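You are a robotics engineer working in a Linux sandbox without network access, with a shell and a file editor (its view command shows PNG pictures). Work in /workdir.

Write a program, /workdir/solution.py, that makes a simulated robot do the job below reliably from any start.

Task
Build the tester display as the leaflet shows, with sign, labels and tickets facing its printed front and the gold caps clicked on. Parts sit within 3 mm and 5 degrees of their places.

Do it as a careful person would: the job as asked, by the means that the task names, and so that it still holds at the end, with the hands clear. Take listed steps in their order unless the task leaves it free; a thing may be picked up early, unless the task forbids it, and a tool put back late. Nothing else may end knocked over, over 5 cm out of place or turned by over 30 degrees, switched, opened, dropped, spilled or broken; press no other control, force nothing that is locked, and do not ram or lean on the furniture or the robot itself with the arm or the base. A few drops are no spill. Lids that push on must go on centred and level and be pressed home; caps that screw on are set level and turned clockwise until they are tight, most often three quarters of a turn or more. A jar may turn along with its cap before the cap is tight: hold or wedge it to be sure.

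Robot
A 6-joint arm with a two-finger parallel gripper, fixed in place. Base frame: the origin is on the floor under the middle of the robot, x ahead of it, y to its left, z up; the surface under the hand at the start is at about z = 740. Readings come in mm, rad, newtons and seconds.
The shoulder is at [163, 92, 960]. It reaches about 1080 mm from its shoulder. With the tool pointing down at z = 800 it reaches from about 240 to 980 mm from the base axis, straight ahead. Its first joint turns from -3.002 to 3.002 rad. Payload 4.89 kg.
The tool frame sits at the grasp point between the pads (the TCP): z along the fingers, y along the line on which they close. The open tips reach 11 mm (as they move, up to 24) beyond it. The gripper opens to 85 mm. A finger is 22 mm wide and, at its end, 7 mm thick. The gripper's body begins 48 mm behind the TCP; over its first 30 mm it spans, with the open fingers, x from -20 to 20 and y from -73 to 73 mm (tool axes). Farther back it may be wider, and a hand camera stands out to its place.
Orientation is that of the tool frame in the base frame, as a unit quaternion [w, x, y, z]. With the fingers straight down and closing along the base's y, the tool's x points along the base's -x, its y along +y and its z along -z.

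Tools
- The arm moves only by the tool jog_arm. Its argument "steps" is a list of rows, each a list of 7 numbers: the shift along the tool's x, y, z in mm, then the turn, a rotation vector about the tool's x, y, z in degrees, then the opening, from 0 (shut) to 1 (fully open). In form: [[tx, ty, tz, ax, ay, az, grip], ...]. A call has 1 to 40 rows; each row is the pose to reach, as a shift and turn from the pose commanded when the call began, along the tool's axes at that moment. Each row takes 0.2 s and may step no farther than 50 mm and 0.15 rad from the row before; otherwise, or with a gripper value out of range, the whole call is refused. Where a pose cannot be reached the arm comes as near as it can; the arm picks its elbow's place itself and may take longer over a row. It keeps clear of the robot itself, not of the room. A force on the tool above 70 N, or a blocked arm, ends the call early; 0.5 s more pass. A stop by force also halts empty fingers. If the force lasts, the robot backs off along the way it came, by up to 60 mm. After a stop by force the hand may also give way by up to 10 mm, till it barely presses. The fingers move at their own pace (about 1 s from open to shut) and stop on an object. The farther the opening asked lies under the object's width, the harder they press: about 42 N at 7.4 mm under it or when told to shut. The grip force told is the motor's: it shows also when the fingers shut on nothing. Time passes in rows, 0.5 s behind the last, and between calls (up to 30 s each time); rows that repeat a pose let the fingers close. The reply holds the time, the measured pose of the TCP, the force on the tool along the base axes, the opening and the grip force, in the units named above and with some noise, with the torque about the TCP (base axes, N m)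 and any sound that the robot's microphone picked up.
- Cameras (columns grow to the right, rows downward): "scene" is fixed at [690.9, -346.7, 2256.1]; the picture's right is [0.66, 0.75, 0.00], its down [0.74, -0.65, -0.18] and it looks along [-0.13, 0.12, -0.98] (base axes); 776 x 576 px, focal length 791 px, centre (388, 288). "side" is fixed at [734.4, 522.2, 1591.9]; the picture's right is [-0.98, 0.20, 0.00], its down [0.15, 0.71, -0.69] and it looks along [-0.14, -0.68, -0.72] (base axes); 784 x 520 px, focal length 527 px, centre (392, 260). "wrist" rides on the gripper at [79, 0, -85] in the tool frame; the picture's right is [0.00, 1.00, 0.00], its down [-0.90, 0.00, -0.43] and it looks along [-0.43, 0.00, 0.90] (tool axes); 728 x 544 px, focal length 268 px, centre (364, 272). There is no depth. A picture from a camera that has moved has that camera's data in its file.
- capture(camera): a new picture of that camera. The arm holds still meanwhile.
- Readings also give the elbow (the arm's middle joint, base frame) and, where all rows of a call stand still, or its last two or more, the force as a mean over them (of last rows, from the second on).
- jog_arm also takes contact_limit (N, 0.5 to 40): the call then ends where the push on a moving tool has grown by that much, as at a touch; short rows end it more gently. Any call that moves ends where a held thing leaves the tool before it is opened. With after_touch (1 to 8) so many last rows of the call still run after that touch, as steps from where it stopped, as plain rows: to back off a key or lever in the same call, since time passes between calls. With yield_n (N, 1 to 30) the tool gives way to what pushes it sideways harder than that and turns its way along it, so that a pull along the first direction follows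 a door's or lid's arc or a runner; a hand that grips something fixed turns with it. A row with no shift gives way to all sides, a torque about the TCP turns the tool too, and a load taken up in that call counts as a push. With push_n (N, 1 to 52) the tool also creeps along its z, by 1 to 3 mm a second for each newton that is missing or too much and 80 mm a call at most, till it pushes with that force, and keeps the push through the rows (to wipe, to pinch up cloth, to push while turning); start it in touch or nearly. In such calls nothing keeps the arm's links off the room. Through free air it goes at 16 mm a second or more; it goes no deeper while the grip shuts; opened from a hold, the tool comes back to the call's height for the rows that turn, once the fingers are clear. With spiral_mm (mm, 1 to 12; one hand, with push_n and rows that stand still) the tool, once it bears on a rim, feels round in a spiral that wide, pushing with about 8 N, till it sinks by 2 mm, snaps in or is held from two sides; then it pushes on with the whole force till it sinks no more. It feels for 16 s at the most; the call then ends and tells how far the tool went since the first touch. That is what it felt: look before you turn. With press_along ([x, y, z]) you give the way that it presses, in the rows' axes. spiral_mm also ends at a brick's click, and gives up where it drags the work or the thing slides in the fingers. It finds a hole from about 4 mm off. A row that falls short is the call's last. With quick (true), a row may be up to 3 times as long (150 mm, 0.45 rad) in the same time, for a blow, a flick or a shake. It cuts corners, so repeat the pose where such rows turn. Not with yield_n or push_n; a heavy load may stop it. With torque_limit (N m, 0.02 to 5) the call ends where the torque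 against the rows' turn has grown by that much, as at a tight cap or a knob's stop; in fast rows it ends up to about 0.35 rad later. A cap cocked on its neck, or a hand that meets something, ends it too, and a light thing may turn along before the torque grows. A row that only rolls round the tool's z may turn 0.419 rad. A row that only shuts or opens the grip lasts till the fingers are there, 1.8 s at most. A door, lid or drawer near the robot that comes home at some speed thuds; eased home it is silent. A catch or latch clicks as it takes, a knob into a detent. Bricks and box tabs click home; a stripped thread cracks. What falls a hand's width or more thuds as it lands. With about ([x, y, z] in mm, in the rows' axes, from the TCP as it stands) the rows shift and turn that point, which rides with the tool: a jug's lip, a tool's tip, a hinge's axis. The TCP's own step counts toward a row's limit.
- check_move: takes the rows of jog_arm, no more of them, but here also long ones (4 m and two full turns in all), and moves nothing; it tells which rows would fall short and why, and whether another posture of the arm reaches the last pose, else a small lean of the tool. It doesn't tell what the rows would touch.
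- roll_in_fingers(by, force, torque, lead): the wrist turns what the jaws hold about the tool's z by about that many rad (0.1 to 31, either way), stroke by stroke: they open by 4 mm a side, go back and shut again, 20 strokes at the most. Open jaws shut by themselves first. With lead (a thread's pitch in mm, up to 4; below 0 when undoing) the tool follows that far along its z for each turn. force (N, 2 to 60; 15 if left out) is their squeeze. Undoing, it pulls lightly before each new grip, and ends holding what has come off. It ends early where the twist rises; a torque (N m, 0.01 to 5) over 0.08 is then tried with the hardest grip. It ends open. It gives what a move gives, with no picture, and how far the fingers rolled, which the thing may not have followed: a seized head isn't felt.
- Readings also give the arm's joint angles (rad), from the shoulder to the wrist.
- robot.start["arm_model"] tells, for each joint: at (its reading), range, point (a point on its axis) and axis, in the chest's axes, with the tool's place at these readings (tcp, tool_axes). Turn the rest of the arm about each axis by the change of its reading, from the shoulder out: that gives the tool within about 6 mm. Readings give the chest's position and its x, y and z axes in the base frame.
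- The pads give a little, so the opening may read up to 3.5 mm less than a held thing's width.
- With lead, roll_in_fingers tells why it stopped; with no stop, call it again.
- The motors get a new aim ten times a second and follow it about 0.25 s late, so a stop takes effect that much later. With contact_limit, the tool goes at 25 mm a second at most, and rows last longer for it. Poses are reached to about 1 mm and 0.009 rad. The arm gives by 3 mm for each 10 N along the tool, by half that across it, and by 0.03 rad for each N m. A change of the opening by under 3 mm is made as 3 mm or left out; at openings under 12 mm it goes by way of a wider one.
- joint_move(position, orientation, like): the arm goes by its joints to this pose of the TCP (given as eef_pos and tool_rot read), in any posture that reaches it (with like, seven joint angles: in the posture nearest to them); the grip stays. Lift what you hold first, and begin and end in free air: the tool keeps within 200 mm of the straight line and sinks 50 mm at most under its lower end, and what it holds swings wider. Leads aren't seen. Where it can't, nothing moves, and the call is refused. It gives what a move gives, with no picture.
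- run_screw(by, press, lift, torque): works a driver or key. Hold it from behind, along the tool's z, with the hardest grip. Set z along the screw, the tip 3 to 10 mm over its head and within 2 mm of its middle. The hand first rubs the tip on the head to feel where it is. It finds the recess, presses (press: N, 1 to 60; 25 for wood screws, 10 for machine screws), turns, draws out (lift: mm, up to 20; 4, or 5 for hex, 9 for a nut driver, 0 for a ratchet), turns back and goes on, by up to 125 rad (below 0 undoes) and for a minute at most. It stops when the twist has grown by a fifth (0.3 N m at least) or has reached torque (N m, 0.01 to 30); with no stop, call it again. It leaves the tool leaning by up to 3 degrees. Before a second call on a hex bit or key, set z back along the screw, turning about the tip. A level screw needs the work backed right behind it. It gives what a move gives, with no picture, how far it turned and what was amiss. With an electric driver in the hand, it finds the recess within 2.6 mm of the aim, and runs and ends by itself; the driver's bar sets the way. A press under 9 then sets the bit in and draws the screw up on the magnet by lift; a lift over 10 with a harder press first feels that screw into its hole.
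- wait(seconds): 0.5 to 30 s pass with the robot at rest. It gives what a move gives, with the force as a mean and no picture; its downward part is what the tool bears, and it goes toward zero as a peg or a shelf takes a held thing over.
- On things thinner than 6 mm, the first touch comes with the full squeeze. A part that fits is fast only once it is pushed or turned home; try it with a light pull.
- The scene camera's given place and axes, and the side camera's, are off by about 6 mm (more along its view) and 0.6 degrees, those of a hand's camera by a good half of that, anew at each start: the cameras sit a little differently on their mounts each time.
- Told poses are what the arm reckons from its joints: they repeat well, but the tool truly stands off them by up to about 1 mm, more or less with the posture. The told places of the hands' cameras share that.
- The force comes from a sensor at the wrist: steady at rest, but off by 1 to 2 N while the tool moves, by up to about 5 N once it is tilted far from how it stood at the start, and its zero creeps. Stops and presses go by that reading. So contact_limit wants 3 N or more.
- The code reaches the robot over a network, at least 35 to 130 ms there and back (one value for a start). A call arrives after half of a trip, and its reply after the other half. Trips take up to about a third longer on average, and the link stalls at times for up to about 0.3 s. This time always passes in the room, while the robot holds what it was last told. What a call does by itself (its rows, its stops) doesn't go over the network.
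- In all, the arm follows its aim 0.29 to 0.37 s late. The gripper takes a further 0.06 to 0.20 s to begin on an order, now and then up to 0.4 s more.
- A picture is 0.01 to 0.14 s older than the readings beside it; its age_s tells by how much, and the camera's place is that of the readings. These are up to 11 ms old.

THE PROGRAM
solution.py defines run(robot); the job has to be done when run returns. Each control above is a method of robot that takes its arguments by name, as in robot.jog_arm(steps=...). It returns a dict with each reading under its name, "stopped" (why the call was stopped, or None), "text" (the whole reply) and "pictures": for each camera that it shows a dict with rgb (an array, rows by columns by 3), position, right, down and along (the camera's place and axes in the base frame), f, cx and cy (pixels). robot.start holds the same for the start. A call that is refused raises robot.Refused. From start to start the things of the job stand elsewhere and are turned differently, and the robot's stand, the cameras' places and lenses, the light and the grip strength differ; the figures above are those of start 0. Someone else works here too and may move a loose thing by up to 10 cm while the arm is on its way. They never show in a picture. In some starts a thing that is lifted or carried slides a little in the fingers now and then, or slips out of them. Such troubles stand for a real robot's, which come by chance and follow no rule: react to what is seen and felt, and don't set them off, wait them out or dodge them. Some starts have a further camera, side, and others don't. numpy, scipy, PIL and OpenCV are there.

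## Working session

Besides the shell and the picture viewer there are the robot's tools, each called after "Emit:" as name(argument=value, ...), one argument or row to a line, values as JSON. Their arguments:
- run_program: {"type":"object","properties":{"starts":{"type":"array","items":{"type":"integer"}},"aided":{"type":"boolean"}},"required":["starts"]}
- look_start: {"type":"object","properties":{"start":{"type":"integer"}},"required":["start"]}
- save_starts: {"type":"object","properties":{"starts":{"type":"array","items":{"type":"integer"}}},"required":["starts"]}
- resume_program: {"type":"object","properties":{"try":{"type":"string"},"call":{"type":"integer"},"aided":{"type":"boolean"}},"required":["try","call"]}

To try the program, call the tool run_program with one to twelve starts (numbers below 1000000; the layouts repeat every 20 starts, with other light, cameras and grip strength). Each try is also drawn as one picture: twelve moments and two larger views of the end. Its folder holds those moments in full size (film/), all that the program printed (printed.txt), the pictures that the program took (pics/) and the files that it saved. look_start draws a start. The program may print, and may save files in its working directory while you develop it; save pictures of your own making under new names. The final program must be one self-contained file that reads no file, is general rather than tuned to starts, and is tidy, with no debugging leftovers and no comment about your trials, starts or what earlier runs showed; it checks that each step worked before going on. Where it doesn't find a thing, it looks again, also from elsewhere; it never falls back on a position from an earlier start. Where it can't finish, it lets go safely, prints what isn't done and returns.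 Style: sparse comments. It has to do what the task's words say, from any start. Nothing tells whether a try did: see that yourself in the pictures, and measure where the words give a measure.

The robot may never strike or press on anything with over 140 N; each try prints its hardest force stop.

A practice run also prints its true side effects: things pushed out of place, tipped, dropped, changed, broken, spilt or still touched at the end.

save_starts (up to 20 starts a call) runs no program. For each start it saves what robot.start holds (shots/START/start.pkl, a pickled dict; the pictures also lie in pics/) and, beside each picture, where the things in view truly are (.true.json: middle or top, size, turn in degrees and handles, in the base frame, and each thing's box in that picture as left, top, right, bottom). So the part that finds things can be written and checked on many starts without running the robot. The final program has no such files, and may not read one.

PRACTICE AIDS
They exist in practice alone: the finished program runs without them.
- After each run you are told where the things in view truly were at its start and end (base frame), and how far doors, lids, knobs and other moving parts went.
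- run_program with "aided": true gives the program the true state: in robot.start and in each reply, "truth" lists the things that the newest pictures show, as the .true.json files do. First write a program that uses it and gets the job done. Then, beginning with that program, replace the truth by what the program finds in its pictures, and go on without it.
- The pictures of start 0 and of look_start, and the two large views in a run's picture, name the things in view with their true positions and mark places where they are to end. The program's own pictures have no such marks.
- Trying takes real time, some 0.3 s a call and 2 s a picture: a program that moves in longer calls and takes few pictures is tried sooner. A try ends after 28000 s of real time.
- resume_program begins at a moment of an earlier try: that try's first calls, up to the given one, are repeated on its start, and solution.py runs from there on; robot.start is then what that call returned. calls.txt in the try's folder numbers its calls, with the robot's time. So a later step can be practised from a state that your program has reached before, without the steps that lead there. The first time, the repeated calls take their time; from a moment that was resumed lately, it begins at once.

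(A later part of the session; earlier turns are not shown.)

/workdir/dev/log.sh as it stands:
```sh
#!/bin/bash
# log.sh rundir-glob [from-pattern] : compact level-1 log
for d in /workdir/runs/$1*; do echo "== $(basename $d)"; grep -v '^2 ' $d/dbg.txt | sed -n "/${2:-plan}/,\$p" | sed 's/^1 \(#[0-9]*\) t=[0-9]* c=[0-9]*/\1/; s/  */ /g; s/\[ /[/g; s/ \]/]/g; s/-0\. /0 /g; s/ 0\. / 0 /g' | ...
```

```bash
cd /workdir; sed -n 1,330p dev/p6*.py
```

```text
# ---------------------------------------------------------------- building

STEEPEST = 62.0
PAD_SPOTS = ((11, 11), (7, 7), (4.5, 8), (3, 3), (1.7, 11), (1.35, 1.35))  # from a pad's end and lower side
SIGN_STAND = shift(y=-13.5)
UNSEEN, UNCLICKED = "isn't to be seen in its place", "hasn't clicked"


@dataclass
class Grasp:
    tool: np.ndarray            # the tool in the part's frame
    width: float
    opening: float
    cost: float = 0.0
    entry: np.ndarray = None    # the tool as its fingers begin to shut

    def __post_init__(self):
        self.entry = self.tool if self.entry is None else self.entry


@dataclass
class Goal:
    pose: np.ndarray
    depth: float = 0.0
    cost: float = 0.0
    spin: float = None  # for a part's own place: how it is turned there


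def spiral(count):
    """Offsets that cover a disc evenly, from its middle outward, and differently for each count."""
    k = np.arange(count)
    return 0.46 * np.sqrt(k)[:, None] * np.c_[np.sin(2.4 * k + count), np.cos(2.4 * k + count)]


def close_to(a, b, distance, angle):
    change = untwist(inv(a) @ b)
    return norm(change[:3]) < distance and norm(change[3:]) < angle


def rise_over(part, pose, tool):
    """The way out that takes the finger tips over the part."""
    tips = apply(tool, tip_reach(0) * UP)
    return float(np.clip(apply(pose, part.kind.shape.skin)[:, 2].max() - tips[2] + 12, 20, 80))


def grasps(part, cramped=False):
    """The ways to hold a part. A fallen or cramped one is taken aslant, with the pads' corners if need be."""
    kind, margin = part.kind, part.kind.margins[0]
    for lean, (index, (x, height, inset)), (yaw, width) in itertools.product(
            kind.leans, enumerate(kind.grips), kind.widths.items()):
        tool = shift(x, 0, height) @ pointing_down(yaw, lean) @ shift(z=inset - tip_reach(width))
        yield Grasp(tool, width, width + margin, (lean < 0) / 2 + index / 2)
    for index, (centre, widths) in enumerate(kind.pinches if cramped or tilt(part.pose) > 6 else ()):
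        for (yaw, width), lean in itertools.product(widths.items(), np.arange(-180, 180, 7.5)):
            pinch = centre @ pointing_down(yaw, lean)
            side, across, along = (part.pose @ pinch)[2, :3]
            if -along >= np.cos(np.radians(STEEPEST)) and abs(across) < (0.3 if kind.round else 0.6):
                for inset, aside in PAD_SPOTS:
                    tool = pinch @ shift(np.sign(side) * (11 - aside), 0, inset - tip_reach(width))
                    if gap(apply(tool, hand_points(round(width + 4))), kind.shape.bulk, 1) >= 1:
                        cost = index + (11 - inset) / 4 + (11 - aside) / 10
                        yield Grasp(tool, width, width + min(margin, 14), cost)
    if kind is SIGN and part.fallen:
        yield from scoops(np.sign(part.pose[2, 1]))


def scoops(back_up):
    """Grasps of the lying sign in which one finger reaches under its top edge."""
    for yaw, x, roll, opening in itertools.product((90, -90), (0, 25, -25, 50, -50), (20, 35, 45, 55), (31, 21)):
        sine, cosine = np.sin(np.radians(roll)), np.cos(np.radians(roll))
        inset = min(25, (opening / 2 - 3 - 1.5 * cosine) / sine)
        depth = inset * cosine - 1.5 * sine
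        top, hand = shift(x, 0, SIGN.shape.height), pointing_down(yaw) @ shift(z=-tip_reach(3))
        yield Grasp(top @ shift(z=-depth) @ hand, 3, opening, 4 + abs(x) / 20 + 60 / depth,
                    top @ shift(z=-inset) @ turn(x=-back_up * roll) @ hand)


class Planner(Surveyor):
    """Chooses how to take a part and where to take it."""

    def target(self, part):
        """Where a part belongs, going by the parts that take it."""
        if not part.hosts:
            return self.base @ part.place
        seats = np.tile(part.place[:3, 3] + part.depth * UP, (len(part.hosts), 1))
        if len(seats) == 2:
            seats[:, 0] = [host.place[0, 3] for host in part.hosts]
        moved = np.array([apply(inv(self.base) @ host.pose @ inv(host.place), seat)
                          for host, seat in zip(part.hosts, seats)])
        across = moved[-1] - moved[0]
        return (self.base @ shift(*(moved - seats).mean(0)) @ part.place
                @ turn(z=np.degrees(np.arctan2(across[1], across[0]))))

    def awkwardness(self, tool, width, opening, rise, solids):
        """How tight it is for the hand to come to this pose and to leave it; inf if it can't."""
        stations = [shift(*h * way_out(tool)) @ tool for h in np.linspace(0, rise, 2 + int(rise / 22))]
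        if not all(map(self.arm.reaches, (stations[0], stations[-1]))):
            return np.inf
        if gap(apply(tool, hand_points(round(width))), self.grounds(), 0) < -0.8:
            return np.inf
        room = 9.0
        for station in stations:
            room = self.clearance(station, opening, solids, room)
            if room < 1.2:
                return np.inf
        return 30 / room - 30 / 9 + 150 * max(0, self.arm.posture(stations[-1]).stretch - 0.95)

    def ease(self, pose, choice, solids):
        """The cost of the handiest of some grasps on a part in a pose."""
        lowest = np.inf
        options = [(grasp.cost + slant(pose @ grasp.entry) / 16, grasp) for grasp in choice
                   if slant(pose @ grasp.entry) < STEEPEST]
        for cost, grasp in sorted(options, key=lambda option: option[0]):
            if cost < lowest:
                lowest = min(lowest, cost + self.awkwardness(pose @ grasp.entry, grasp.width, grasp.opening, 25, solids))
        return lowest

    def plan(self, part, goals, choice=None):
        """The handiest grasp that is clear both at the part and at one of the goals, with that goal."""
        if not goals:
            return None
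        held = part is self.held
        choice = choice or ([Grasp(inv(self.hold), self.grasp.width, 0)] if held else list(grasps(part)))
        solids, known = self.obstacles(part, BASE) + [BASE.solids[0].at(raised(self.base, -2))], {}
        first = part.pose @ np.array([grasp.entry for grasp in choice])
        last = np.array([goal.pose for goal in goals])[:, None] @ np.array([grasp.tool for grasp in choice])
        costs = np.degrees(np.arccos(np.clip(-last[..., :3, 1] @ self.base[:3, 0], -1, 1))) / 90
        costs += [grasp.cost for grasp in choice]
        for miss in () if held else part.misses:
            costs += 10 * (norm(first[:, :3, 3] - miss[:3, 3], axis=1) < 10)
        costs += [[goal.cost + norm(untwist(inv(part.pose) @ goal.pose)[3:]) / 200] for goal in goals]
        for ends in [last] if held else [first, last]:
            angles = slant(ends)
            costs += np.where(angles > STEEPEST, np.inf, angles / 16 + (angles / 40) ** 2)
            costs += 6 * ends[..., 2, 1] ** 2

        def tightness(pose, tool, width, opening, least):
            key = (np.rint(tool * 20).astype(int).tobytes(), width, opening)
            if key not in known:
                known[key] = self.awkwardness(tool, width, opening, max(least, rise_over(part, pose, tool)), solids)
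            return known[key]

        best, lowest = None, np.inf
        for i, j in zip(*np.unravel_index(np.argsort(costs, None), costs.shape)):
            goal, grasp, cost = goals[i], choice[j], costs[i, j]
            if cost >= lowest:
                break
            if not held:
                cost += tightness(part.pose, first[j], grasp.width, grasp.opening, 0)
            if cost < lowest:
                shortfalls = (0, 2.5) if goal.depth and part.fallen else (0,)
                cost += min(4 * short + tightness(goal.pose, raised(last[i, j], short), grasp.width,
                                                  grasp.width + part.kind.margins[1], goal.depth + 18)
                            for short in shortfalls)
            if cost < lowest:
                best, lowest = (grasp, goal), cost
        if best: dbg("plan", part.name, "width", best[0].width, "slants", slant(part.pose @ best[0].entry), slant(best[1].pose @ best[0].tool), "yaw", yaw_and_swing(inv(self.base) @ best[1].pose @ best[0].tool)[0], "goal", best[1].spin, untwist(inv(self.mat) @ best[1].pose).round(), lowest)  #dbg
        else: dbg("no plan", part.name, len(goals))  #dbg
        return best

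    def free_spots(self, part):
        """Places on the mat with room to set a part down, the roomiest first."""
        x, y = grid_of(np.array(MAT_SIZE) / 2 - 45, 20)
        points = apply(self.mat, np.c_[x.ravel(), y.ravel(), np.full(x.size, 10)])
        room = np.min([solid.distance(points) for solid in self.obstacles(part)], axis=0)
        worth = np.minimum(room, 75) - 0.03 * norm(points - part.pose[:3, 3], axis=1) - 0.05 * y.ravel()
        worth[room < norm(part.kind.shape.skin[:, :2], axis=1).max() * (0.3 if part.kind is SHELF else 1) + 6] = -np.inf
        found = []
        while len(found) < 5 and worth.max() > -np.inf:
            found.append(points[worth.argmax()])
            worth[norm(points - found[-1], axis=1) < 50] = -np.inf
        return [standing(point - 10 * UP, heading(self.base)) for point in found]

    def ledges(self, sign):
        """Where the fallen sign can lie on the base with room for a finger under its top edge."""
        back_up, solids, goals = np.sign(sign.pose[2, 1]), self.obstacles(sign), []
        lying = shift(z=1.5) @ turn(x=90) @ turn(z=90 - 90 * back_up) @ shift(z=20 - SIGN.shape.height)
        sides = (0, BASE.size[1]), (90, BASE.size[0]), (-90, BASE.size[0])
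        for (yaw, across), along in itertools.product(sides, range(-60, 61, 20)):
            pose = self.base @ turn(z=yaw) @ shift(along, -across / 2) @ lying
            goals.append(Goal(pose, 0, self.ease(pose, scoops(back_up), solids) + abs(along) / 30))
        return goals

    def beds(self, part, spots):
        """Where a fallen part can lie on the mat, the cheaper the more room there is to stand it up."""
        shape, up, solids = part.kind.shape, part.pose[2, :3], self.obstacles(part)
        upper = np.degrees(np.arctan2(up[0], -up[1])) * part.kind.round
        sides = [turn(x=-90) @ turn(z=spin - upper) @ shift(*-shape.middle) for spin in (0, 90, 180, 270)]
        heights = [-apply(side, shape.skin)[:, 2].min() for side in sides]
        sides = [raised(side, height) for side, height in zip(sides, heights)
                 if height < 1.2 * min(heights) and side[2, :3] @ up > -0.3 + 0.6 * (abs(up[2]) < 0.5)]
        goals = []
        for spot, yaw in itertools.product(spots, range(-180, 180, 30)):
            bed = spot @ turn(z=yaw)
            tools = [bed @ shift(0, shape.height / 3, 12) @ pointing_down(*hand) @ shift(z=-tip_reach(40))
                     for hand in ((0, -35), (180, 45))]
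            cost = 40 + sum(min(12, self.awkwardness(tool, 40, 60, 30, solids)) for tool in tools)
            goals += [Goal(bed @ side, 0, cost) for side in sides]
        return goals

    def resting_places(self, part):
        """Where a part can wait: in its rack, upright on the mat or, if it has fallen, lying more handily."""
        kind, spots = part.kind, self.free_spots(part)
        goals = self.beds(part, spots) if part.fallen else []
        if kind is SIGN and part.fallen:
            goals += self.ledges(part)
        if part.home is not None:
            goals += [Goal(part.home @ turn(z=spin), kind.rack[2] - RACK_FLOOR, spin / 90) for spin in (0, 180)]
        for (rank, spot), yaw in itertools.product(enumerate(spots), range(-180, 180, 30)):
            cost = 4 + rank + abs(yaw) / (100 if part.fallen else 15)
            goals.append(Goal(spot @ turn(z=yaw), 0, cost + 20 * (kind in (SIGN, TICKET))))
        racks, others = self.racks(), self.things(part, BASE)
        base = [BASE.solids[0].at(self.base)]
        return [goal for goal in goals if gap(skin := apply(goal.pose, kind.shape.skin), others, 1) >= 1
                and (goal.depth or gap(skin, others + racks, 4) >= 4 and gap(skin + 5 * UP, base, 4) >= 4)]

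    def homeward(self, part, choice):
        """A grasp and a goal that take a part to its own place, or None."""
        if part.kind is SIGN and tilt(part.pose) > 8:
            return self.plan(part, [Goal(self.base @ SIGN_STAND, spin=0)], choice)
        if part.fallen and part.kind.round:
            return None
        return self.plan(part, [Goal(self.target(part) @ turn(z=spin), part.depth, spin=spin)
                                for spin in part.kind.spins], choice)

    def leads_on(self, part, pose):
        """Whether a part that rested in a pose could be taken to its place or, if it lay, be stood up."""
        present, part.pose = part.pose, pose
        choice = list(grasps(part))
        upright = [goal for goal in self.resting_places(part) if tilt(goal.pose) < 20] if part.fallen else []
        found = self.homeward(part, choice) or self.plan(part, upright, choice)
        part.pose = present
        return found is not None

    def halfway(self, part, choice):
        """A grasp and a goal that leave a part where it is handier to take, or None."""
        goals = [goal for goal in self.resting_places(part) if not close_to(goal.pose, part.pose, 15, 15)]
        tried = []
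        while len(tried) < 6 and (found := self.plan(part, goals, choice)):
            if self.leads_on(part, found[1].pose):
                return found
            tried.append(found)
            goals = [goal for goal in goals if not close_to(goal.pose, found[1].pose, 60, 50)]
        return tried[0] if tried else None

    def next_move(self, part):
        for cramped in (False, True)[int(tilt(part.pose) > 6):]:
            choice = list(grasps(part, cramped))
            found = self.homeward(part, choice) or self.halfway(part, choice)
            if found:
                return found
        return None

    def fingertips_at(self, part, point, stroke=np.zeros(3)):
        """The handiest pose in which the shut finger tips come down to a point and can make a stroke."""
        solids, options = self.obstacles(part, BASE) + [BASE.solids[0].at(raised(self.base, -2))], []
        for lean, yaw in itertools.product(range(0, 51, 10), range(-180, 180, 30)):
            tool = frame((self.base @ pointing_down(yaw, lean))[:3, :3])
            tool = shift(*point - apply(tool, (10 * (lean > 0), 0, tip_reach(0)))) @ tool
            cost = max(self.awkwardness(shift(*share * stroke) @ tool, 0, 0, 25, solids) for share in (0, 0.5, 1))
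            if gap(apply(raised(tool, 4), hand_points(0)), part.solids(), 1) >= 1:
                options.append((cost + lean / 8 + abs(yaw) / 200, tool))
        cost, tool = min(options, key=lambda option: option[0], default=(np.inf, None))
        if cost == np.inf:
            raise NoWay(f"the hand can't get at the {part.name}")
        return tool

    def nudges(self, part):
        """Strokes that bring a part into the open, the best first: from where, by how much, whether on its top."""
        shape, solids, options = part.kind.shape, self.obstacles(part), []
        middle, skin = apply(part.pose, shape.middle), apply(part.pose, shape.skin)
        fence = solids + [block(2000, 200, -99, 99, 0, -MAT_SIZE[1] / 2 - 100).at(self.mat)]
        choice = [grasp for grasp in grasps(part) if slant(part.pose @ grasp.entry) < 25][::1 + 2 * part.kind.round]

        def outside(way, distance):
            points = middle + np.arange(0, shape.radius + 20, 0.5)[:, None] * way
            return points[np.argmax(shape.distance(apply(inv(part.pose), points)) > distance)]

        for angle, length in itertools.product(range(0, 360, 20), (20, 50)):
            way = turn(z=angle)[:3, 0]
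            rooms = [gap(skin + share * length * way + 2.5 * UP, fence, 25) for share in (0, 0.3, 0.65, 1)]
            if min(rooms) > min(rooms[0], 2) - 0.7:
                cost = min(20, self.ease(shift(*length * way) @ part.pose, choice, solids)) - rooms[-1] / 5
                cost += self.rng.uniform(0, 3)
                options.append((cost, np.r_[outside(-way, 17)[:2], skin[:, 2].min() + 1], (length + 6) * way, False))
                rolls = part.kind.round and part.fallen and abs(way @ part.pose[:3, 2]) < 0.5
                if rolls or skin[:, 2].min() > self.mat[2, 3] + 3:
                    options.append((cost + 2, outside(UP, 0), length * way, True))
        return [option[1:] for option in sorted(options, key=lambda option: option[0])]


class Builder(Planner):
    """Takes the parts one by one, seats them, checks them, and puts right what has gone wrong."""

    def __init__(self, robot):
        super().__init__(robot)
        self.grasp = None
        self.upset = False

    def approach(self, part, choose):
        """Brings the hand over a part and makes sure of where that is. Returns choose's grasp and goal."""
        arm = self.arm
        for _ in range(4):
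            found = choose(part)
            if found is None:
                return None
            grasp, before = found[0], part.pose
            if abs(arm.opening - grasp.opening) > 3:
                arm.grip(grasp.opening)
            tool = before @ grasp.entry
            over = shift(*rise_over(part, before, tool) * way_out(tool)) @ tool
            views = []
            if part.kind in (SIGN, TICKET) and not part.fallen:
                self.travel(self.within_reach(shift(*15 * UP - 60 * self.base[:3, 1]) @ over))
                views.append(self.look())
            self.travel(over)
            views.append(self.look())
            pose, share = self.refit(part, before, views, 5)
            dbg("hover", untwist(inv(before) @ pose), share)  #dbg
            if share < (0.45 if part.doubted else part.kind.plain):
                part.doubted = True
                part.lose()
                raise Trouble(f"the {part.name} isn't where it was")
            part.pose = self.facing(part, pose, views)
            change = untwist(inv(before) @ part.pose)
            if part.kind in (POT, TESTER): dbg("facing", change[5])  #dbg
            if norm(change[:3]) < 4 and norm(change[3:]) < 7:
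                self.mind_neighbours(part, views)
                return found
        raise Trouble(f"the {part.name} doesn't stand still")
```

```bash
cd /workdir; sed -n 330,777p dev/p6.py
```

```text
        raise Trouble(f"the {part.name} doesn't stand still")

    def mind_neighbours(self, part, views):
        for other in self.standing_about(part):
            if not other.done and other.kind is not CUP and norm((other.pose - part.pose)[:2, 3]) < 170:
                share = colour_share(other, other.pose, views, self.things(other) + self.racks())
                dbg("neighbour", other.name, share, level=1 + (share > 0.4))  #dbg
                if share < 0.1 and not other.doubted:
                    other.doubted = True
                    raise Trouble(f"the {other.name} isn't where it was")

    def close_on(self, part, grasp):
        arm, tool = self.arm, part.pose @ grasp.entry
        out, rise = way_out(tool), rise_over(part, part.pose, tool)
        over, short = shift(*rise * out) @ tool, 0.0
        part.misses += (tool,)
        arm.settle(shift(*(rise - 8) * out) @ tool)
        flat = gap(apply(tool, hand_points(round(grasp.width))), self.grounds(), 1) < 1
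        if arm.advance(-(rise - 8 + 5 * flat) * out, 6, 2 if flat else 5):
            growth = (tip_reach(grasp.opening) - tip_reach(grasp.width)) * tool[2, 2]
            growth -= (grasp.opening - grasp.width) / 2 * abs(tool[2, 1])
            short = (arm.pose - tool)[:3, 3] @ out + (max(growth, 0) if flat else 0.5)
            dbg("touched", short, flat, growth, arm.reply["force"])  #dbg
            if short > 3:
                arm.glide(over)
                raise Trouble(f"the fingers met something at the {part.name}")
        arm.settle(shift(*short * out) @ tool)
        error = untwist(inv(arm.pose) @ tool) * (1, 0, 1, 0, 1, 0)
        arm.grip(grasp.width - part.kind.squeeze)
        dbg("gripped", arm.width, arm.reply["force"], untwist(inv(tool) @ arm.pose))  #dbg
        widest = grasp.width + 1.5 if grasp.entry is grasp.tool else grasp.opening - 3
        if not max(1.2, grasp.width - 4.5) < arm.width < widest:
            arm.grip(grasp.opening)
            arm.glide(over)
            raise Trouble(f"the fingers missed the {part.name}")
        self.held, self.hold, self.grasp = part, twist(error) @ inv(grasp.tool), grasp
        part.misses = ()
        if part.at_home(part.pose) and part.kind is not SIGN:
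            part.home = standing(part.pose[:3, 3], heading(part.pose))

    def lift(self):
        arm, low = self.arm, self.arm.aim
        way = 36 * way_out(low) if self.grasp.entry is self.grasp.tool else 80 * UP
        try:
            arm.glide(shift(*way) @ low, 10)
        except Trouble:
            if arm.holds():
                arm.advance((low - arm.aim)[:3, 3], 3)
                self.let_go(self.held.pose)
            raise

    def let_go(self, pose):
        arm, part = self.arm, self.held
        part.pose, self.held = pose, None
        arm.grip(max(arm.width, self.grasp.width) + part.kind.margins[1])
        out = way_out(arm.aim)
        rise = rise_over(part, pose, arm.pose) + max(0.0, (arm.pose - arm.aim)[:3, 3] @ out)
        arm.glide(shift(*rise * out) @ arm.aim, 10)

    def feel_hold(self, view):
        """Updates how the part sits in the fingers. Tells by how much it has slid."""
        part, before = self.held, view.tool @ self.hold
        shape, tips = part.kind.shape, tip_reach(self.arm.width)
        up, across = way_out(view.tool), view.tool[:3, 1]
        axes = frame(np.c_[np.cross(across, up), across, up], apply(view.tool, (tips - 10) * UP))
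        pads = apply(view.tool, spots((-10, 0, 10), [0], tips - np.arange(1, 37, 5)))
        swing = 0.4 if slant(view.tool) < 25 or part.kind is SIGN else 2.0

        def tried(penalty, drop, span, loose):
            pose, share = fit(shape, shift(*-drop * up) @ before, [view], span, loose, axes)
            share *= shape.distance(apply(inv(pose), pads)).min() < 0
            return share * min(1.0, 0.5 + colour_share(part, pose, [view])) - penalty, share, pose

        found = [tried(0, 0, np.zeros(6), (0.6, 0.4, 0.6, 0.4, swing, 0.4))]
        found += [tried(0.05 + abs(drop) / 400, drop, (0, 0, 4, 0, 0, 0), (0.6, 0.4, 4, 0.4, swing, 0.4))
                  for drop in (-4, 4, 12, 20, 28)]
        if swing > 1:
            found.append(tried(0.03, 0, (3, 0, 3, 0, 0, 0), (3, 0.4, 3, 0.4, 0.4, 0.4)))
        found.append(tried(0.3 / (1 + swing / 2), 0, (6, 0, 12, 0, 6 + 6 * swing, 0), (9, 0.4, 9, 0.4, 15, 0.4)))
        _, share, pose = max(found, key=lambda f: f[0])
        dbg("in hand", untwist(inv(axes) @ pose @ inv(before) @ axes), [f[0] for f in found], self.arm.width)  #dbg
        if share < 0.35 or not -4.5 < self.arm.width - self.grasp.width < 2.5:
            raise Trouble(f"the {part.name} isn't in the fingers as it should be")
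        self.hold, part.pose = inv(view.tool) @ pose, pose
        change = untwist(inv(before) @ pose)
        return max(norm(change[:3]), norm(change[3:5]))

    def regrip_sign(self):
        """Stands the held sign on the base, where it levels itself, and takes hold of it anew."""
        arm, sign, stand, old = self.arm, self.held, self.base @ SIGN_STAND, self.grasp
        self.travel(raised(stand @ old.tool, 55))
        arm.advance(-70 * UP, 7, 3)
        dbg("sign stands", self.height_over(stand), arm.reply["force"], arm.reply["moment"])  #dbg
        sign.pose = stand
        choice = [grasp for grasp in grasps(sign) if grasp.tool[:3, 1] @ old.tool[:3, 1] > 0]
        found = self.plan(sign, [Goal(self.target(sign), sign.depth)], choice)
        self.grasp = found[0] if found else choice[0]
        arm.grip(13)
        arm.settle(stand @ self.grasp.tool)
        arm.grip(0)
        view = self.look()
        pose, share = fit(SIGN.shape, stand, [view], (7, 0, 0, 0, 0, 0), (7, 0.6, 0.4, 0.6, 0.2, 0.4),
                          stand @ shift(z=65))
        dbg("regripped", untwist(inv(stand) @ pose), share, arm.width)  #dbg
        self.hold = inv(view.tool) @ pose
        self.lift()

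    def seen_in_place(self, part, views, span=0.0):
        tipping = {POST: 2.6, SUPPORT: 2.0}.get(part.kind, 0)
        loose = [0.3 + span] * 2 + [0.5 + span] + [0.5 + tipping] * 2 + [0 if part.kind.round else 1]
        hiding = self.held.solids() if self.held else []
        sunk = 0 if part.kind in (SIGN, CAP, SHELF) else part.depth + 0.5
        return fit(part.kind.shape, part.pose, views, (span, span, span, tipping, tipping, 0), loose,
                   blockers=self.things(part) + hiding, floor=part.pose[2, 3] + sunk if sunk else -np.inf)

    def line_up(self, part, spin, doubt):
        """Holds the part over its place and looks at both. Returns the place."""
        aside = shift(y=-60, z=12) if part.kind is SIGN else shift()
        for _ in range(3):
            self.travel(raised(self.target(part) @ aside @ turn(z=spin) @ inv(self.hold), part.depth + 18))
            view = self.look()
            slid = self.feel_hold(view)
            if part.kind.round:
                angle = untwist(inv(part.pose) @ self.facing(part, part.pose, [view]))[5]
                if part.kind in (POT, TESTER): dbg("in hand facing", angle)  #dbg
                self.hold = self.hold @ turn(z=angle * (abs(angle) < 20))
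            self.follow_base([view])
            for host in part.hosts:
                pose, share = self.seen_in_place(host, [view], 1.0 * (host.kind is SHELF))
                dbg("host", host.name, untwist(inv(self.base @ host.place) @ pose), share, level=1 + (not doubt))  #dbg
                host.pose = pose if share > 0.5 and (doubt or host.kind is SHELF) else self.base @ host.place
            target = self.target(part) @ turn(z=spin)
            if slid < 3:
                return target
            if part.kind is SIGN:
                self.regrip_sign()
            elif not self.plan(part, [Goal(target, part.depth)]):
                break
        raise Trouble(f"the {part.name} has slid in the fingers")

    def height_over(self, target):
        return (self.arm.pose @ self.hold)[2, 3] - target[2, 3]

    def seat(self, target, depth, tries):
        """Lowers the held part into a hole, trying beside it where it meets the rim."""
        arm, kind, rim = self.arm, self.held.kind, depth
        above = raised(target @ inv(self.hold), rim + 3)
        arm.glide(raised(above, max(0.0, (arm.aim - above)[2, 3])))
        blocked, doubt = arm.advance((above - arm.aim)[:3, 3], 4), 2.5
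        for dx, dy in () if blocked else spiral(tries) * kind.search:
            arm.settle(raised(target @ shift(dx, dy) @ inv(self.hold), rim + 3))
            arm.advance(-(depth + 10) * UP, 4, 1.5 if kind.squeeze < 5 else 3)
            sunk = rim - self.height_over(target)
            dbg("descent", (dx, dy), depth - sunk, arm.reply["force"], arm.reply.get("heard"))  #dbg
            if doubt < sunk < depth - 1.2 and kind is not CAP:
                arm.advance(-(depth - sunk + 6) * UP, 10, 2)
                sunk = rim - self.height_over(target)
                dbg("push", depth - sunk, arm.reply["force"])  #dbg
            if sunk > max(3.5, depth - 6):
                return True
            arm.glide(raised(arm.aim, max(0.0, sunk) + 3), 10)
            if -2.5 < sunk < doubt:
                rim, doubt = rim - sunk, 1.4
        arm.glide(raised(arm.aim, 15), 10)
        return False

    def seat_sign(self, sign, target):
        """Dips one tab into its groove, leans that post aside a little, and swings the other tab in."""
        arm = self.arm

        def tipped(x, z, angle):
            return target @ shift(x, 0, sign.depth + z) @ turn(y=-angle) @ inv(self.hold)

        arm.glide(raised(arm.aim, 24))
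        arm.glide(tipped(0, 42, 0))
        arm.settle(tipped(2.3, 40, 6))
        arm.jog([arm.aim] * 3)
        free = np.array(arm.reply["moment"])
        for pose in (tipped(2.3, 1.7, 6), tipped(-2.5, 1.7, 6), tipped(-1.9, -9, 0), tipped(0, -14, 0)):
            stopped = arm.jog(between(arm.aim, pose, 4, 1), contact_limit=4)
            torque = (arm.reply["moment"] - free) @ target[:3, 1]
            dbg("sign entry", bool(stopped), self.height_over(target), arm.reply["force"], torque)  #dbg
            if stopped or abs(torque) > 0.16:
                break
        else:
            arm.advance((raised(self.base @ sign.place @ inv(self.hold), -9) - arm.aim)[:3, 3], 7)
            dbg("sign down", self.height_over(target), arm.reply["force"])  #dbg
            if self.height_over(target) < 8:
                return True
        arm.glide(raised(arm.aim, sign.depth + 45 - self.height_over(target)), 10)
        return False

    def install(self, part, spin):
        """Puts the held part in its place."""
        self.arm.snapped = False
        for attempt, tries in enumerate((7, 16, 30)):
            if part.kind is SIGN and (attempt or tilt(part.pose) > 8):
                self.regrip_sign()
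            target = self.line_up(part, spin, attempt > 0)
            dbg_state(self, "inspected " + part.name)  #dbg
            if self.seat_sign(part, target) if part.kind is SIGN else self.seat(target, part.depth, tries):
                break
        else:
            raise Trouble(f"the {part.name} doesn't go in")
        if part.kind is CAP and not self.arm.snapped:
            self.arm.advance(-14 * UP, 24, 2)
            dbg("click", self.arm.reply.get("heard"), self.arm.reply["force"])  #dbg
        part.done, part.clicked = True, self.arm.snapped
        self.let_go(target @ turn(z=-spin))

    def set_down(self, goal):
        """Puts the held part in its rack or on the mat. Tells whether it did."""
        arm = self.arm
        self.travel(raised(goal.pose @ inv(self.hold), goal.depth + 20))
        with contextlib.suppress(Trouble):
            self.feel_hold(self.look())
        if goal.depth:
            if not self.seat(goal.pose, goal.depth, 16):
                return False
        else:
            arm.glide(raised(goal.pose @ inv(self.hold), 20))
            arm.advance(-34 * UP, 3, 3)
        dbg("set down", self.height_over(goal.pose))  #dbg
        self.let_go(goal.pose)
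        return True

    def put_away(self, rack=True):
        """Sets down what the fingers hold, wherever that can be done."""
        goals = [goal for goal in self.resting_places(self.held) if rack or not goal.depth]
        while found := self.plan(self.held, goals):
            if self.set_down(found[1]):
                return
            goals = [goal for goal in goals if not goal.depth]
        for spot in self.free_spots(self.held)[:1]:
            with contextlib.suppress(NoWay):
                self.travel(self.within_reach(raised(spot, 60 + self.held.kind.shape.height) @ pointing_down()))
        self.arm.advance(-320 * UP, 3, 8)
        self.let_go(self.arm.pose @ self.hold)

    def nudge(self, part):
        """Pushes or rolls a part that the fingers can't get round into the open, with their shut tips."""
        arm = self.arm
        for point, stroke, on_top in self.nudges(part):
            with contextlib.suppress(NoWay):
                tool = self.fingertips_at(part, point, stroke)
                break
        else:
            raise Trouble(f"the hand can't get at the {part.name}")
        dbg("nudge", apply(inv(self.mat), point), stroke @ self.mat[:3, :3], on_top, slant(tool))  #dbg
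        arm.grip(0)
        self.travel(raised(tool, 22))
        touched = arm.advance(-25 * UP, 3, 3)
        if on_top:
            arm.press(4, stroke)
        else:
            arm.settle(raised(arm.pose, 0.6 * touched))
            arm.advance(stroke, 7)
            arm.glide(shift(*25 * UP - 3 * unit(stroke)) @ arm.aim, 10)
        part.pose = shift(*stroke) @ part.pose

    def move(self, part):
        """Takes a part to its place, or a step nearer to that."""
        found = None if part.fallen and len(part.misses) > 1 else self.approach(part, self.next_move)
        if found is None:
            part.misses = ()
            self.nudge(part)
        else:
            grasp, goal = found
            self.close_on(part, grasp)
            self.lift()
            if goal.spin is not None:
                return self.install(part, goal.spin)
            if not self.set_down(goal):
                self.put_away(rack=False)
        pose, share = self.look_closely(part, apply(part.pose, part.kind.shape.middle))
        if share > 0.6:
            part.pose = pose
        else:
            part.lose()

    def press_cap(self, cap):
        """Presses a cap home from above with the shut finger tips."""
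        arm = self.arm
        on_top = self.fingertips_at(cap, apply(cap.pose, CAP.shape.height * UP))
        self.travel(raised(on_top, 22))
        arm.grip(0)
        arm.snapped = False
        for force in (32, 50):
            if not cap.clicked:
                arm.settle(raised(on_top, 6))
                arm.advance(-12 * UP, 4, 3)
                arm.press(force)
                cap.clicked = arm.snapped
                dbg("top press", force, cap.clicked, untwist(inv(on_top) @ arm.pose))  #dbg

    def straighten(self, sign):
        """Takes hold of the seated sign and brings it, and the posts with it, back to the middle."""
        place = self.base @ sign.place
        found = self.approach(sign, lambda part: self.plan(part, [Goal(place)]))
        if found:
            self.close_on(sign, found[0])
            try:
                self.arm.settle(raised(place, (sign.pose - place)[2, 3]) @ inv(self.hold))
            finally:
                self.let_go(place)
            for part in self.parts:
                if part.done and part.kind in (POST, CAP):
                    part.pose = self.base @ part.place

    def fault(self, part, views, enough=0.45):
        """What the views show to be wrong with a seated part, or None."""
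        pose, share = self.seen_in_place(part, views, 1.5)
        if share < enough:
            dbg("UNSEEN", part.name, share)  #dbg
            return UNSEEN
        part.pose = self.facing(part, pose, views)
        off = inv(self.base @ part.place) @ part.pose
        dbg("SEEN", part.name, untwist(off), share, len(views))  #dbg
        if part.kind is CAP and not part.clicked:
            return UNCLICKED
        if norm(apply(off, part.kind.shape.middle) - part.kind.shape.middle) > 2.4 or tilt(off) > 3.5:
            return "isn't quite in its place"
        if part.kind.spins is not ANY_WAY and min(abs(wrap(heading(off) - s)) for s in part.kind.spins) > 3:
            return "doesn't face the front"
        return None

    def examine(self, part):
        """A seated part's fault, going by a glance or, if that leaves a doubt, by views from three sides."""
        if part.kind is not SIGN:
            fault = self.fault(part, [self.look()], part.kind.plain + 0.05)
            if fault in (None, UNCLICKED):
                return fault
        middle = apply(part.pose, part.kind.shape.middle)
        views = self.look_from([(middle, 130 + part.kind.shape.radius, yaw, 35) for yaw in (-45, 0, 45)])
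        self.follow_base(views)
        return self.fault(part, views)

    def mend(self, part, fault):
        sign = self.part_of(SIGN)
        pinned = any(other.done and (part in other.hosts or other.kind is CAP and part is sign)
                     for other in self.parts)
        if fault is UNCLICKED:
            self.press_cap(part)
        elif part.kind in (POST, SIGN, CAP) and sign.done and fault is not UNSEEN:
            self.straighten(sign)
        elif not pinned and not part.clicked:
            part.done = False
            if fault is UNSEEN:
                part.lose()

    def free_hand(self):
        arm = self.arm
        part = self.held
        if part and arm.holds():
            self.put_away()
            return part.lose()
        if part:
            self.held = None
            part.lose(arm.pose @ self.hold)
        clear = raised(arm.aim, 45)
        if arm.reaches(clear):
            arm.advance(45 * way_out(arm.aim), 10, 15)

    def see_to(self, part):
        """Works at a part until it sits in its place and looks right, as far as that can be done."""
        mended, troubles = 0, collections.Counter()
        for _ in range(24):
            try:
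                if self.upset or part.pose is None:
                    self.free_hand()
                    self.arm.grip(FULL_OPENING)
                    self.survey_again()
                    self.upset = False
                self.arm.jog([self.arm.aim])  #dbg
                dbg_state(self, "before " + part.name)  #dbg
                if part.pose is None:
                    raise Trouble(f"the {part.name} isn't to be found")
                if not part.done:
                    self.move(part)
                    continue
                part.flaw = self.examine(part)
                if part.flaw is None or mended == 2:
                    return
                print(f"The {part.name} {part.flaw}.")
                mended += 1
                self.mend(part, part.flaw)
            except Trouble as trouble:
                dbg("TROUBLE", trouble)  #dbg
                print(f"At the {part.name}: {str(trouble)[:70]}.")
                self.upset = True
                troubles[str(trouble)] += 1
                if troubles[str(trouble)] == 6:
                    break
        raise Trouble(f"the {part.name} can't be put in its place")

    def front_views(self):
        stations = [(-110, 20, 60, 230, -30, 35), (0, 71, 170, 260, 0, 35), (0, -20, 40, 230, 0, 40),
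                    (110, 20, 60, 230, 30, 35), (0, 0, 60, 330, 0, 15)]
        views = self.look_from([(apply(self.base, s[:3]), *s[3:]) for s in stations])
        self.follow_base(views)
        return views

    def build(self):
        if "resume" in _S: _load(self, _S["resume"])  #dbg
        for attempts_left in (2, 1, 0):
            if self.surveyed: break  #dbg
            try:
                self.survey()
                break
            except Trouble:
                if not attempts_left:
                    raise
        for part in self.parts:
            if part.done: continue  #dbg
            self.see_to(part)
        self.arm.grip(FULL_OPENING)
        for _ in range(2):
            views = self.front_views()
            doubtful = [part for part in self.parts if self.fault(part, views)]
            for part in doubtful:
                self.see_to(part)
            if not doubtful:
                break

    def finish(self):
        """Lets go safely, takes the hand clear, and tells what isn't done."""
        if self.base is not None:
            with contextlib.suppress(Trouble):
                self.free_hand()
            with contextlib.suppress(Trouble):
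                self.arm.grip(FULL_OPENING)
                clear = self.vantage(self.base[:3, 3], 420, 0, 20)
                if clear is not None:
                    self.travel(clear)
        wanting = [f"the {part.name} {part.flaw if part.done else 'is not in its place'}"
                   for part in self.parts if part.flaw or not part.done]
        print("Not done: " + "; ".join(wanting) + "." if wanting else "The display is built.")


def run(robot):
    builder = Builder(robot)
    _S["builder"] = builder  #dbg
    try:
        builder.build()
    except Trouble as trouble:
        print(f"Stopped: {trouble}.")
    finally:
        builder.finish()
```

```bash
cd /workdir; dev/ev.sh 022_start200 "#" | head -60; cat dev/ev.sh dev/rng.sh
```

```text
== 022_start200
#45 plan left post width 20 slants 0.05 0.18 yaw -0.01 goal None [-113. 137. 8. 0 0 -0.] 0.01
#357 UNSEEN green pot 0.51
#363 PRINT The green pot doesn't face the front.
#384 UNSEEN green pot 0.54
#397 touched 21.51 False 0.98 [1.20 0.60 -0.60]
#398 TROUBLE the fingers met something at the blue pot
#414 again steel cup 0.54
#414 blobs [[1.40 [240. -12. 26.]] [0.56 [-7. 62. 53.]] [0.48 [295. 292. 10.]] [0.46 [-93. 64. 17.]]]
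#422 searched steel cup [232.45 -20.58 22.67] 0.00 0.57
#433 searched steel cup [232.28 -20.2 22.19] 0.00 0.69
#441 touched 12.77 False 1.01 [0.20 0.60 1.20]
#442 TROUBLE the fingers met something at the blue pot
#458 again steel cup 0.57
#465 touched 21.98 False 0.09 [1.00 -0.30 0.00]
#466 TROUBLE the fingers met something at the blue pot
#482 again steel cup 0.56
#482 again green ticket 0.70
#491 touched 14.64 False 0.96 [1.00 0.20 -0.40]
#492 TROUBLE the fingers met something at the blue pot
#508 again steel cup 0.56
#514 touched 9.34 False 0.99 [0.90 0.80 -0.40]
#515 TROUBLE the fingers met something at the blue pot
#531 again steel cup 0.56
#537 touched 10.24 False 0.09 [0.60 -0.10 0.00]
#538 TROUBLE the fingers met something at the blue pot
#!/bin/bash
# ev.sh rundir [from-pattern] : only the eventful lines
W=${W:-140} /workdir/dev/log.sh $1 "${2:-INJECT}" | grep -E "^==|INJECT|TROUBLE|GAVE|PRINT The|searched|blobs|nudge|no plan|goal None|set down|touched|UNSEEN|again${X:+|$X}"
#!/bin/bash
# rng.sh rundir lo hi [exclude-pattern] : log lines of a call range
awk -v lo=$2 -v hi=$3 '{n=substr($2,2)+0; if (n>=lo && n<=hi) print}' /workdir/runs/$1/dbg.txt | grep -Ev "${4:-again|neighbour|PRINT At|^2 .* base }" | sed 's/^. //; s/t=[0-9]* c=[0-9]* //; s/  */ /g; s/\[ /[/g; s/ \]/]/g; s/-0\. /0 /g; s/ 0\. / 0 /g' | cut -c1-${W:-150} | head -${N:-60}
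```

```bash
cd /workdir; N=70 dev/rng.sh 022_start200 385 445; ls runs/022_start200 runs/022_start200/pics | head -30; cat dev/show.py | head -40
```

```text
#385 jog 20 {} [0.32 -0.21 0.2 -0.02 -0.05 -0.06] [-1.90 -1.30 1.30] 50.00 0.00 None 
#386 travel 0.12 85 10 [-101.47 27.46 123.32] [18.00 18.00]
#387 jog 10 {} [-0.23 -0.27 -0.28 0.07 -0.07 -0.11] [-1.80 -1.90 1.90] 50.00 0.10 None 
#388 travel 0.12 85 13 [-103.53 26.61 203.32] [18.00 18.00]
#389 jog 13 {} [-0.25 -0.36 0.47 0.26 -0.02 0.05] [-0.70 -0.40 0.60] 50.00 0.00 None 
#390 lettering 0.71 0.71 4.01 47.47 0.19
#390 SEEN green pot [-0.1 0.04 0.35 0.06 0.02 0.71] 0.66 3
#391 jog 1 {} [-0.05 -0.17 0.38 0.2 -0.02 0.04] [-0.60 -0.40 0.60] 50.00 0.10 None 
#391 plan blue pot width 42 slants 22.92 10.00 yaw 0.00 goal 0 [-37. 24. 18. 0 0. -0.] 6.02
#392 jog 1 {} [-0.05 -0.17 0.38 0.2 -0.02 0.04] [-0.60 -0.50 0.70] 54.00 0.10 None 
#392 travel 0.12 85 59 [365.18 199.72 68.49] [18.00 18.00]
#393 jog 40 {} [0.28 0.41 0.24 -0.12 -0.03 0.04] [0.70 0.00 0.00] 54.00 0.00 None 
#394 jog 19 {} [0.51 0.32 -0.12 0.05 0.14 0.06] [1.20 -0.20 -0.20] 54.00 0.10 None 
#395 hover [1.39 -0.41 0.3 -0.31 -0.44 -2.15] 0.76
#395 lettering 2.83 1.33 23.13 0.00 0.15
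#395 facing -0.82
#396 jog 1 {} [0.3 0.08 0.41 0.14 -0.3 -0.2] [1.50 0.50 -0.40] 54.00 0.00 None 
#397 jog 6 {'contact_limit': 6} [1.08 0.33 -0.42 -0.22 0.37 -0.26] [1.20 0.60 -0.60] 54.00 0.10 stopped in row 3: the force on the tool changed by as 
#397 touched 21.51 False 0.98 [1.20 0.60 -0.60]
#398 jog 1 {} [0.23 -0.78 0.37 -0.06 0.18 -0.21] [1.10 0.40 -0.80] 54.00 0.00 None 
#398 TROUBLE the fingers met something at the blue pot
#399 jog 3 {'contact_limit': 10} [0.55 0.15 -0.72 -0.05 0.14 -0.16] [1.50 -0.10 -0.70] 54.00 0.10 None 
#400 jog 1 {} [0.59 0.16 -0.63 -0.05 0.14 -0.16] [1.20 0.10 -1.00] 84.80 0.10 None 
#400 travel 0.12 85 36 [330. -30.7 318.85] [18.00 18.00]
#401 jog 36 {} [-0.16 -0.04 0.37 -0.04 -0.11 0.15] [0.10 -0.40 -0.10] 85.20 0.10 None 
#402 travel 0.12 85 9 [110. -30.7 318.85] [18.00 18.00]
#403 jog 9 {} [-0.08 0.86 -0.33 0.06 -0.15 0.19] [0.10 -0.40 0.50] 85.20 0.10 None 
#404 travel 0.12 85 8 [-110. -30.7 318.85] [18.00 18.00]
#405 jog 8 {} [0.43 0.34 -0.23 0.06 -0.15 0.19] [0.10 -0.40 -0.30] 85.20 0.00 None 
#406 travel 0.12 85 8 [-330. -30.7 318.85] [18.00 18.00]
#407 jog 8 {} [1.01 0.61 0.07 0.13 0.32 -0.32] [-0.10 -0.30 0.30] 85.20 0.10 None 
#408 travel 0.12 85 6 [-270. -179.14 325.74] [18.00 18.00]
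#409 jog 6 {} [-0.34 -0.23 -0.1 -0.02 0 -0.2] [-1.30 -1.20 1.10] 84.80 0.20 None 
#410 travel 0.12 85 10 [0. -179.14 325.74] [18.00 18.00]
#411 jog 10 {} [-0.11 0.08 0.56 -0.02 0 -0.2] [-1.30 -1.10 1.00] 85.20 0.00 None 
#412 travel 0.12 85 10 [270. -179.14 325.74] [18.00 18.00]
#413 jog 10 {} [0.28 -0.25 0.71 0.02 0.1 -0.21] [-1.00 -1.20 2.00] 85.20 0.10 None 
#414 located steel cup [232.79 -20.12 0.02 0 0 0.] 0.54
#414 blobs [[1.40 [240. -12. 26.]] [0.56 [-7. 62. 53.]] [0.48 [295. 292. 10.]] [0.46 [-93. 64. 17.]]]
#414 travel 0.12 85 21 [228.11 -20.12 127.2] [18.00 18.00]
#415 jog 21 {} [-0.36 0.07 0.46 0.13 0.21 -0.19] [-0.70 -1.20 1.10] 85.20 0.00 None 
#416 travel 0.12 85 20 [232.79 -24.81 127.2] [18.00 18.00]
#417 jog 20 {} [0.06 0.05 -0.01 0.15 -0.14 0.3] [-1.30 -1.30 1.60] 85.20 0.00 None 
#418 travel 0.12 85 9 [232.79 43.58 105.72] [18.00 18.00]
#419 jog 9 {} [-0.09 -0.61 0.03 -0.21 0.02 0.1] [0.50 0.50 0.30] 85.20 0.10 None 
#420 travel 0.12 85 28 [237.48 -20.12 127.2] [18.00 18.00]
#421 jog 28 {} [0.27 -0.21 -0.24 -0.01 0.13 0.12] [1.00 0.70 -0.30] 85.20 0.10 None 
#422 likely 0 [0.69] 0.00 [387.56 -354.21 771.7]
#422 likely 1 [0.65] 5.01 [389.13 -353.96 771.72]
#422 likely 1 [0.65] 7.50 [389.39 -355.99 772.04]
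#422 likely 1 [0.61] 5.04 [386.06 -352.51 771.99]
#422 fit 0.26 0.57 0.40 0.08
#422 fit 178.52 0.40 0.45 -1.42
#422 fit 0.34 0.58 0.41 0.04
#422 fit 178.37 0.39 0.46 -1.63
#422 fit 0.40 0.58 0.40 0.02
#422 fit 175.78 0.42 0.46 -2.53
#422 fit 0.04 0.58 0.41 0.13
#422 fit 175.43 0.38 0.49 -2.24
#422 fit 0.32 0.57 0.40 0.04
#422 fit 175.51 0.45 0.46 -2.11
#422 fit 0.30 0.58 0.40 0.06
#422 fit 0.30 0.57 0.40 0.05
#422 searched steel cup [232.45 -20.58 22.67] 0.00 0.57
#422 travel 0.12 85 39 [-11.47 61.52 277.3] [18.00 18.00]
#423 jog 33 {} [0.07 -0.38 -0.12 -0.29 0.03 -0.12] [-1.10 -1.60 1.00] 85.20 0.10 None 
#424 jog 6 {} [0.27 0.02 0.33 -0.25 0.02 0.03] [-0.90 -1.30 0.70] 85.20 0.10 None 
#425 travel 0.12 85 20 [-6.78 56.83 197.3] [18.00 18.00]
#426 jog 20 {} [0.03 0.3 -0.57 -0.09 -0.21 -0.01] [-2.00 -1.60 1.30] 85.20 0.00 None 
#427 travel 0.12 85 9 [-6.78 125.22 295.82] [18.00 18.00]
runs/022_start200:
calls.txt
dbg.txt
film
film.png
pics
printed.txt
solution.py
states
texts.txt
views

runs/022_start200/pics:
000_scene.json
000_scene.png
000_side.json
000_side.png
000_wrist.json
000_wrist.png
001_scene.json
001_scene.png
003_wrist.json
003_wrist.png
006_wrist.json
006_wrist.png
008_wrist.json
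008_wrist.png
010_wrist.json
010_wrist.png
013_wrist.json
"""show.py run/start n n n ... [name=part] : montage of saved views (nearest at or before n), with the truth of a part"""
exec(open('dev/h.py').read())
r=sys.argv[1]; A=[a for a in sys.argv[2:] if a.isdigit()]; names=[a for a in sys.argv[2:] if not a.isdigit()]
N=sorted(int(os.path.basename(f)[:4]) for f in glob.glob(rundir(r)+'/views/*.pkl')); ims=[]
b=bench_of(r,'before_left_post'); W=int(os.environ.get('W',480)); C=int(os.environ.get('C',3))
for a in A:
    n=max(k for k in N if k<=int(a)); v=view_at(r,n); im=cv2.resize(u8(v),(W,W*3//4),interpolation=cv2.INTER_AREA)
    cv2.putText(im,str(n),(5,20),0,0.7,(255,0,0),2); ims.append(im)
    f=rundir(r)+f'/truth/{n:04d}.pkl'
    for t in pickle.load(open(f,'rb')) if os.path.exists(f) else []:
        if any(x in t['name'] for x in names): print(n,t['name'],'mat',apply(inv(b.mat),t['centre']).round(1),'yaw',round(wrap(t['yaw']-heading(b.mat))),'tilt',t['tilt'],'tcp',apply(inv(b.mat),v.tool[:3,3]).round())
ims+=[ims[0]*0]*(-len(ims)%C)
cv2.imwrite('/tmp/a.png',np.vstack([np.hstack(ims[i:i+C]) for i in range(0,len(ims),C)])[...,::-1])
```

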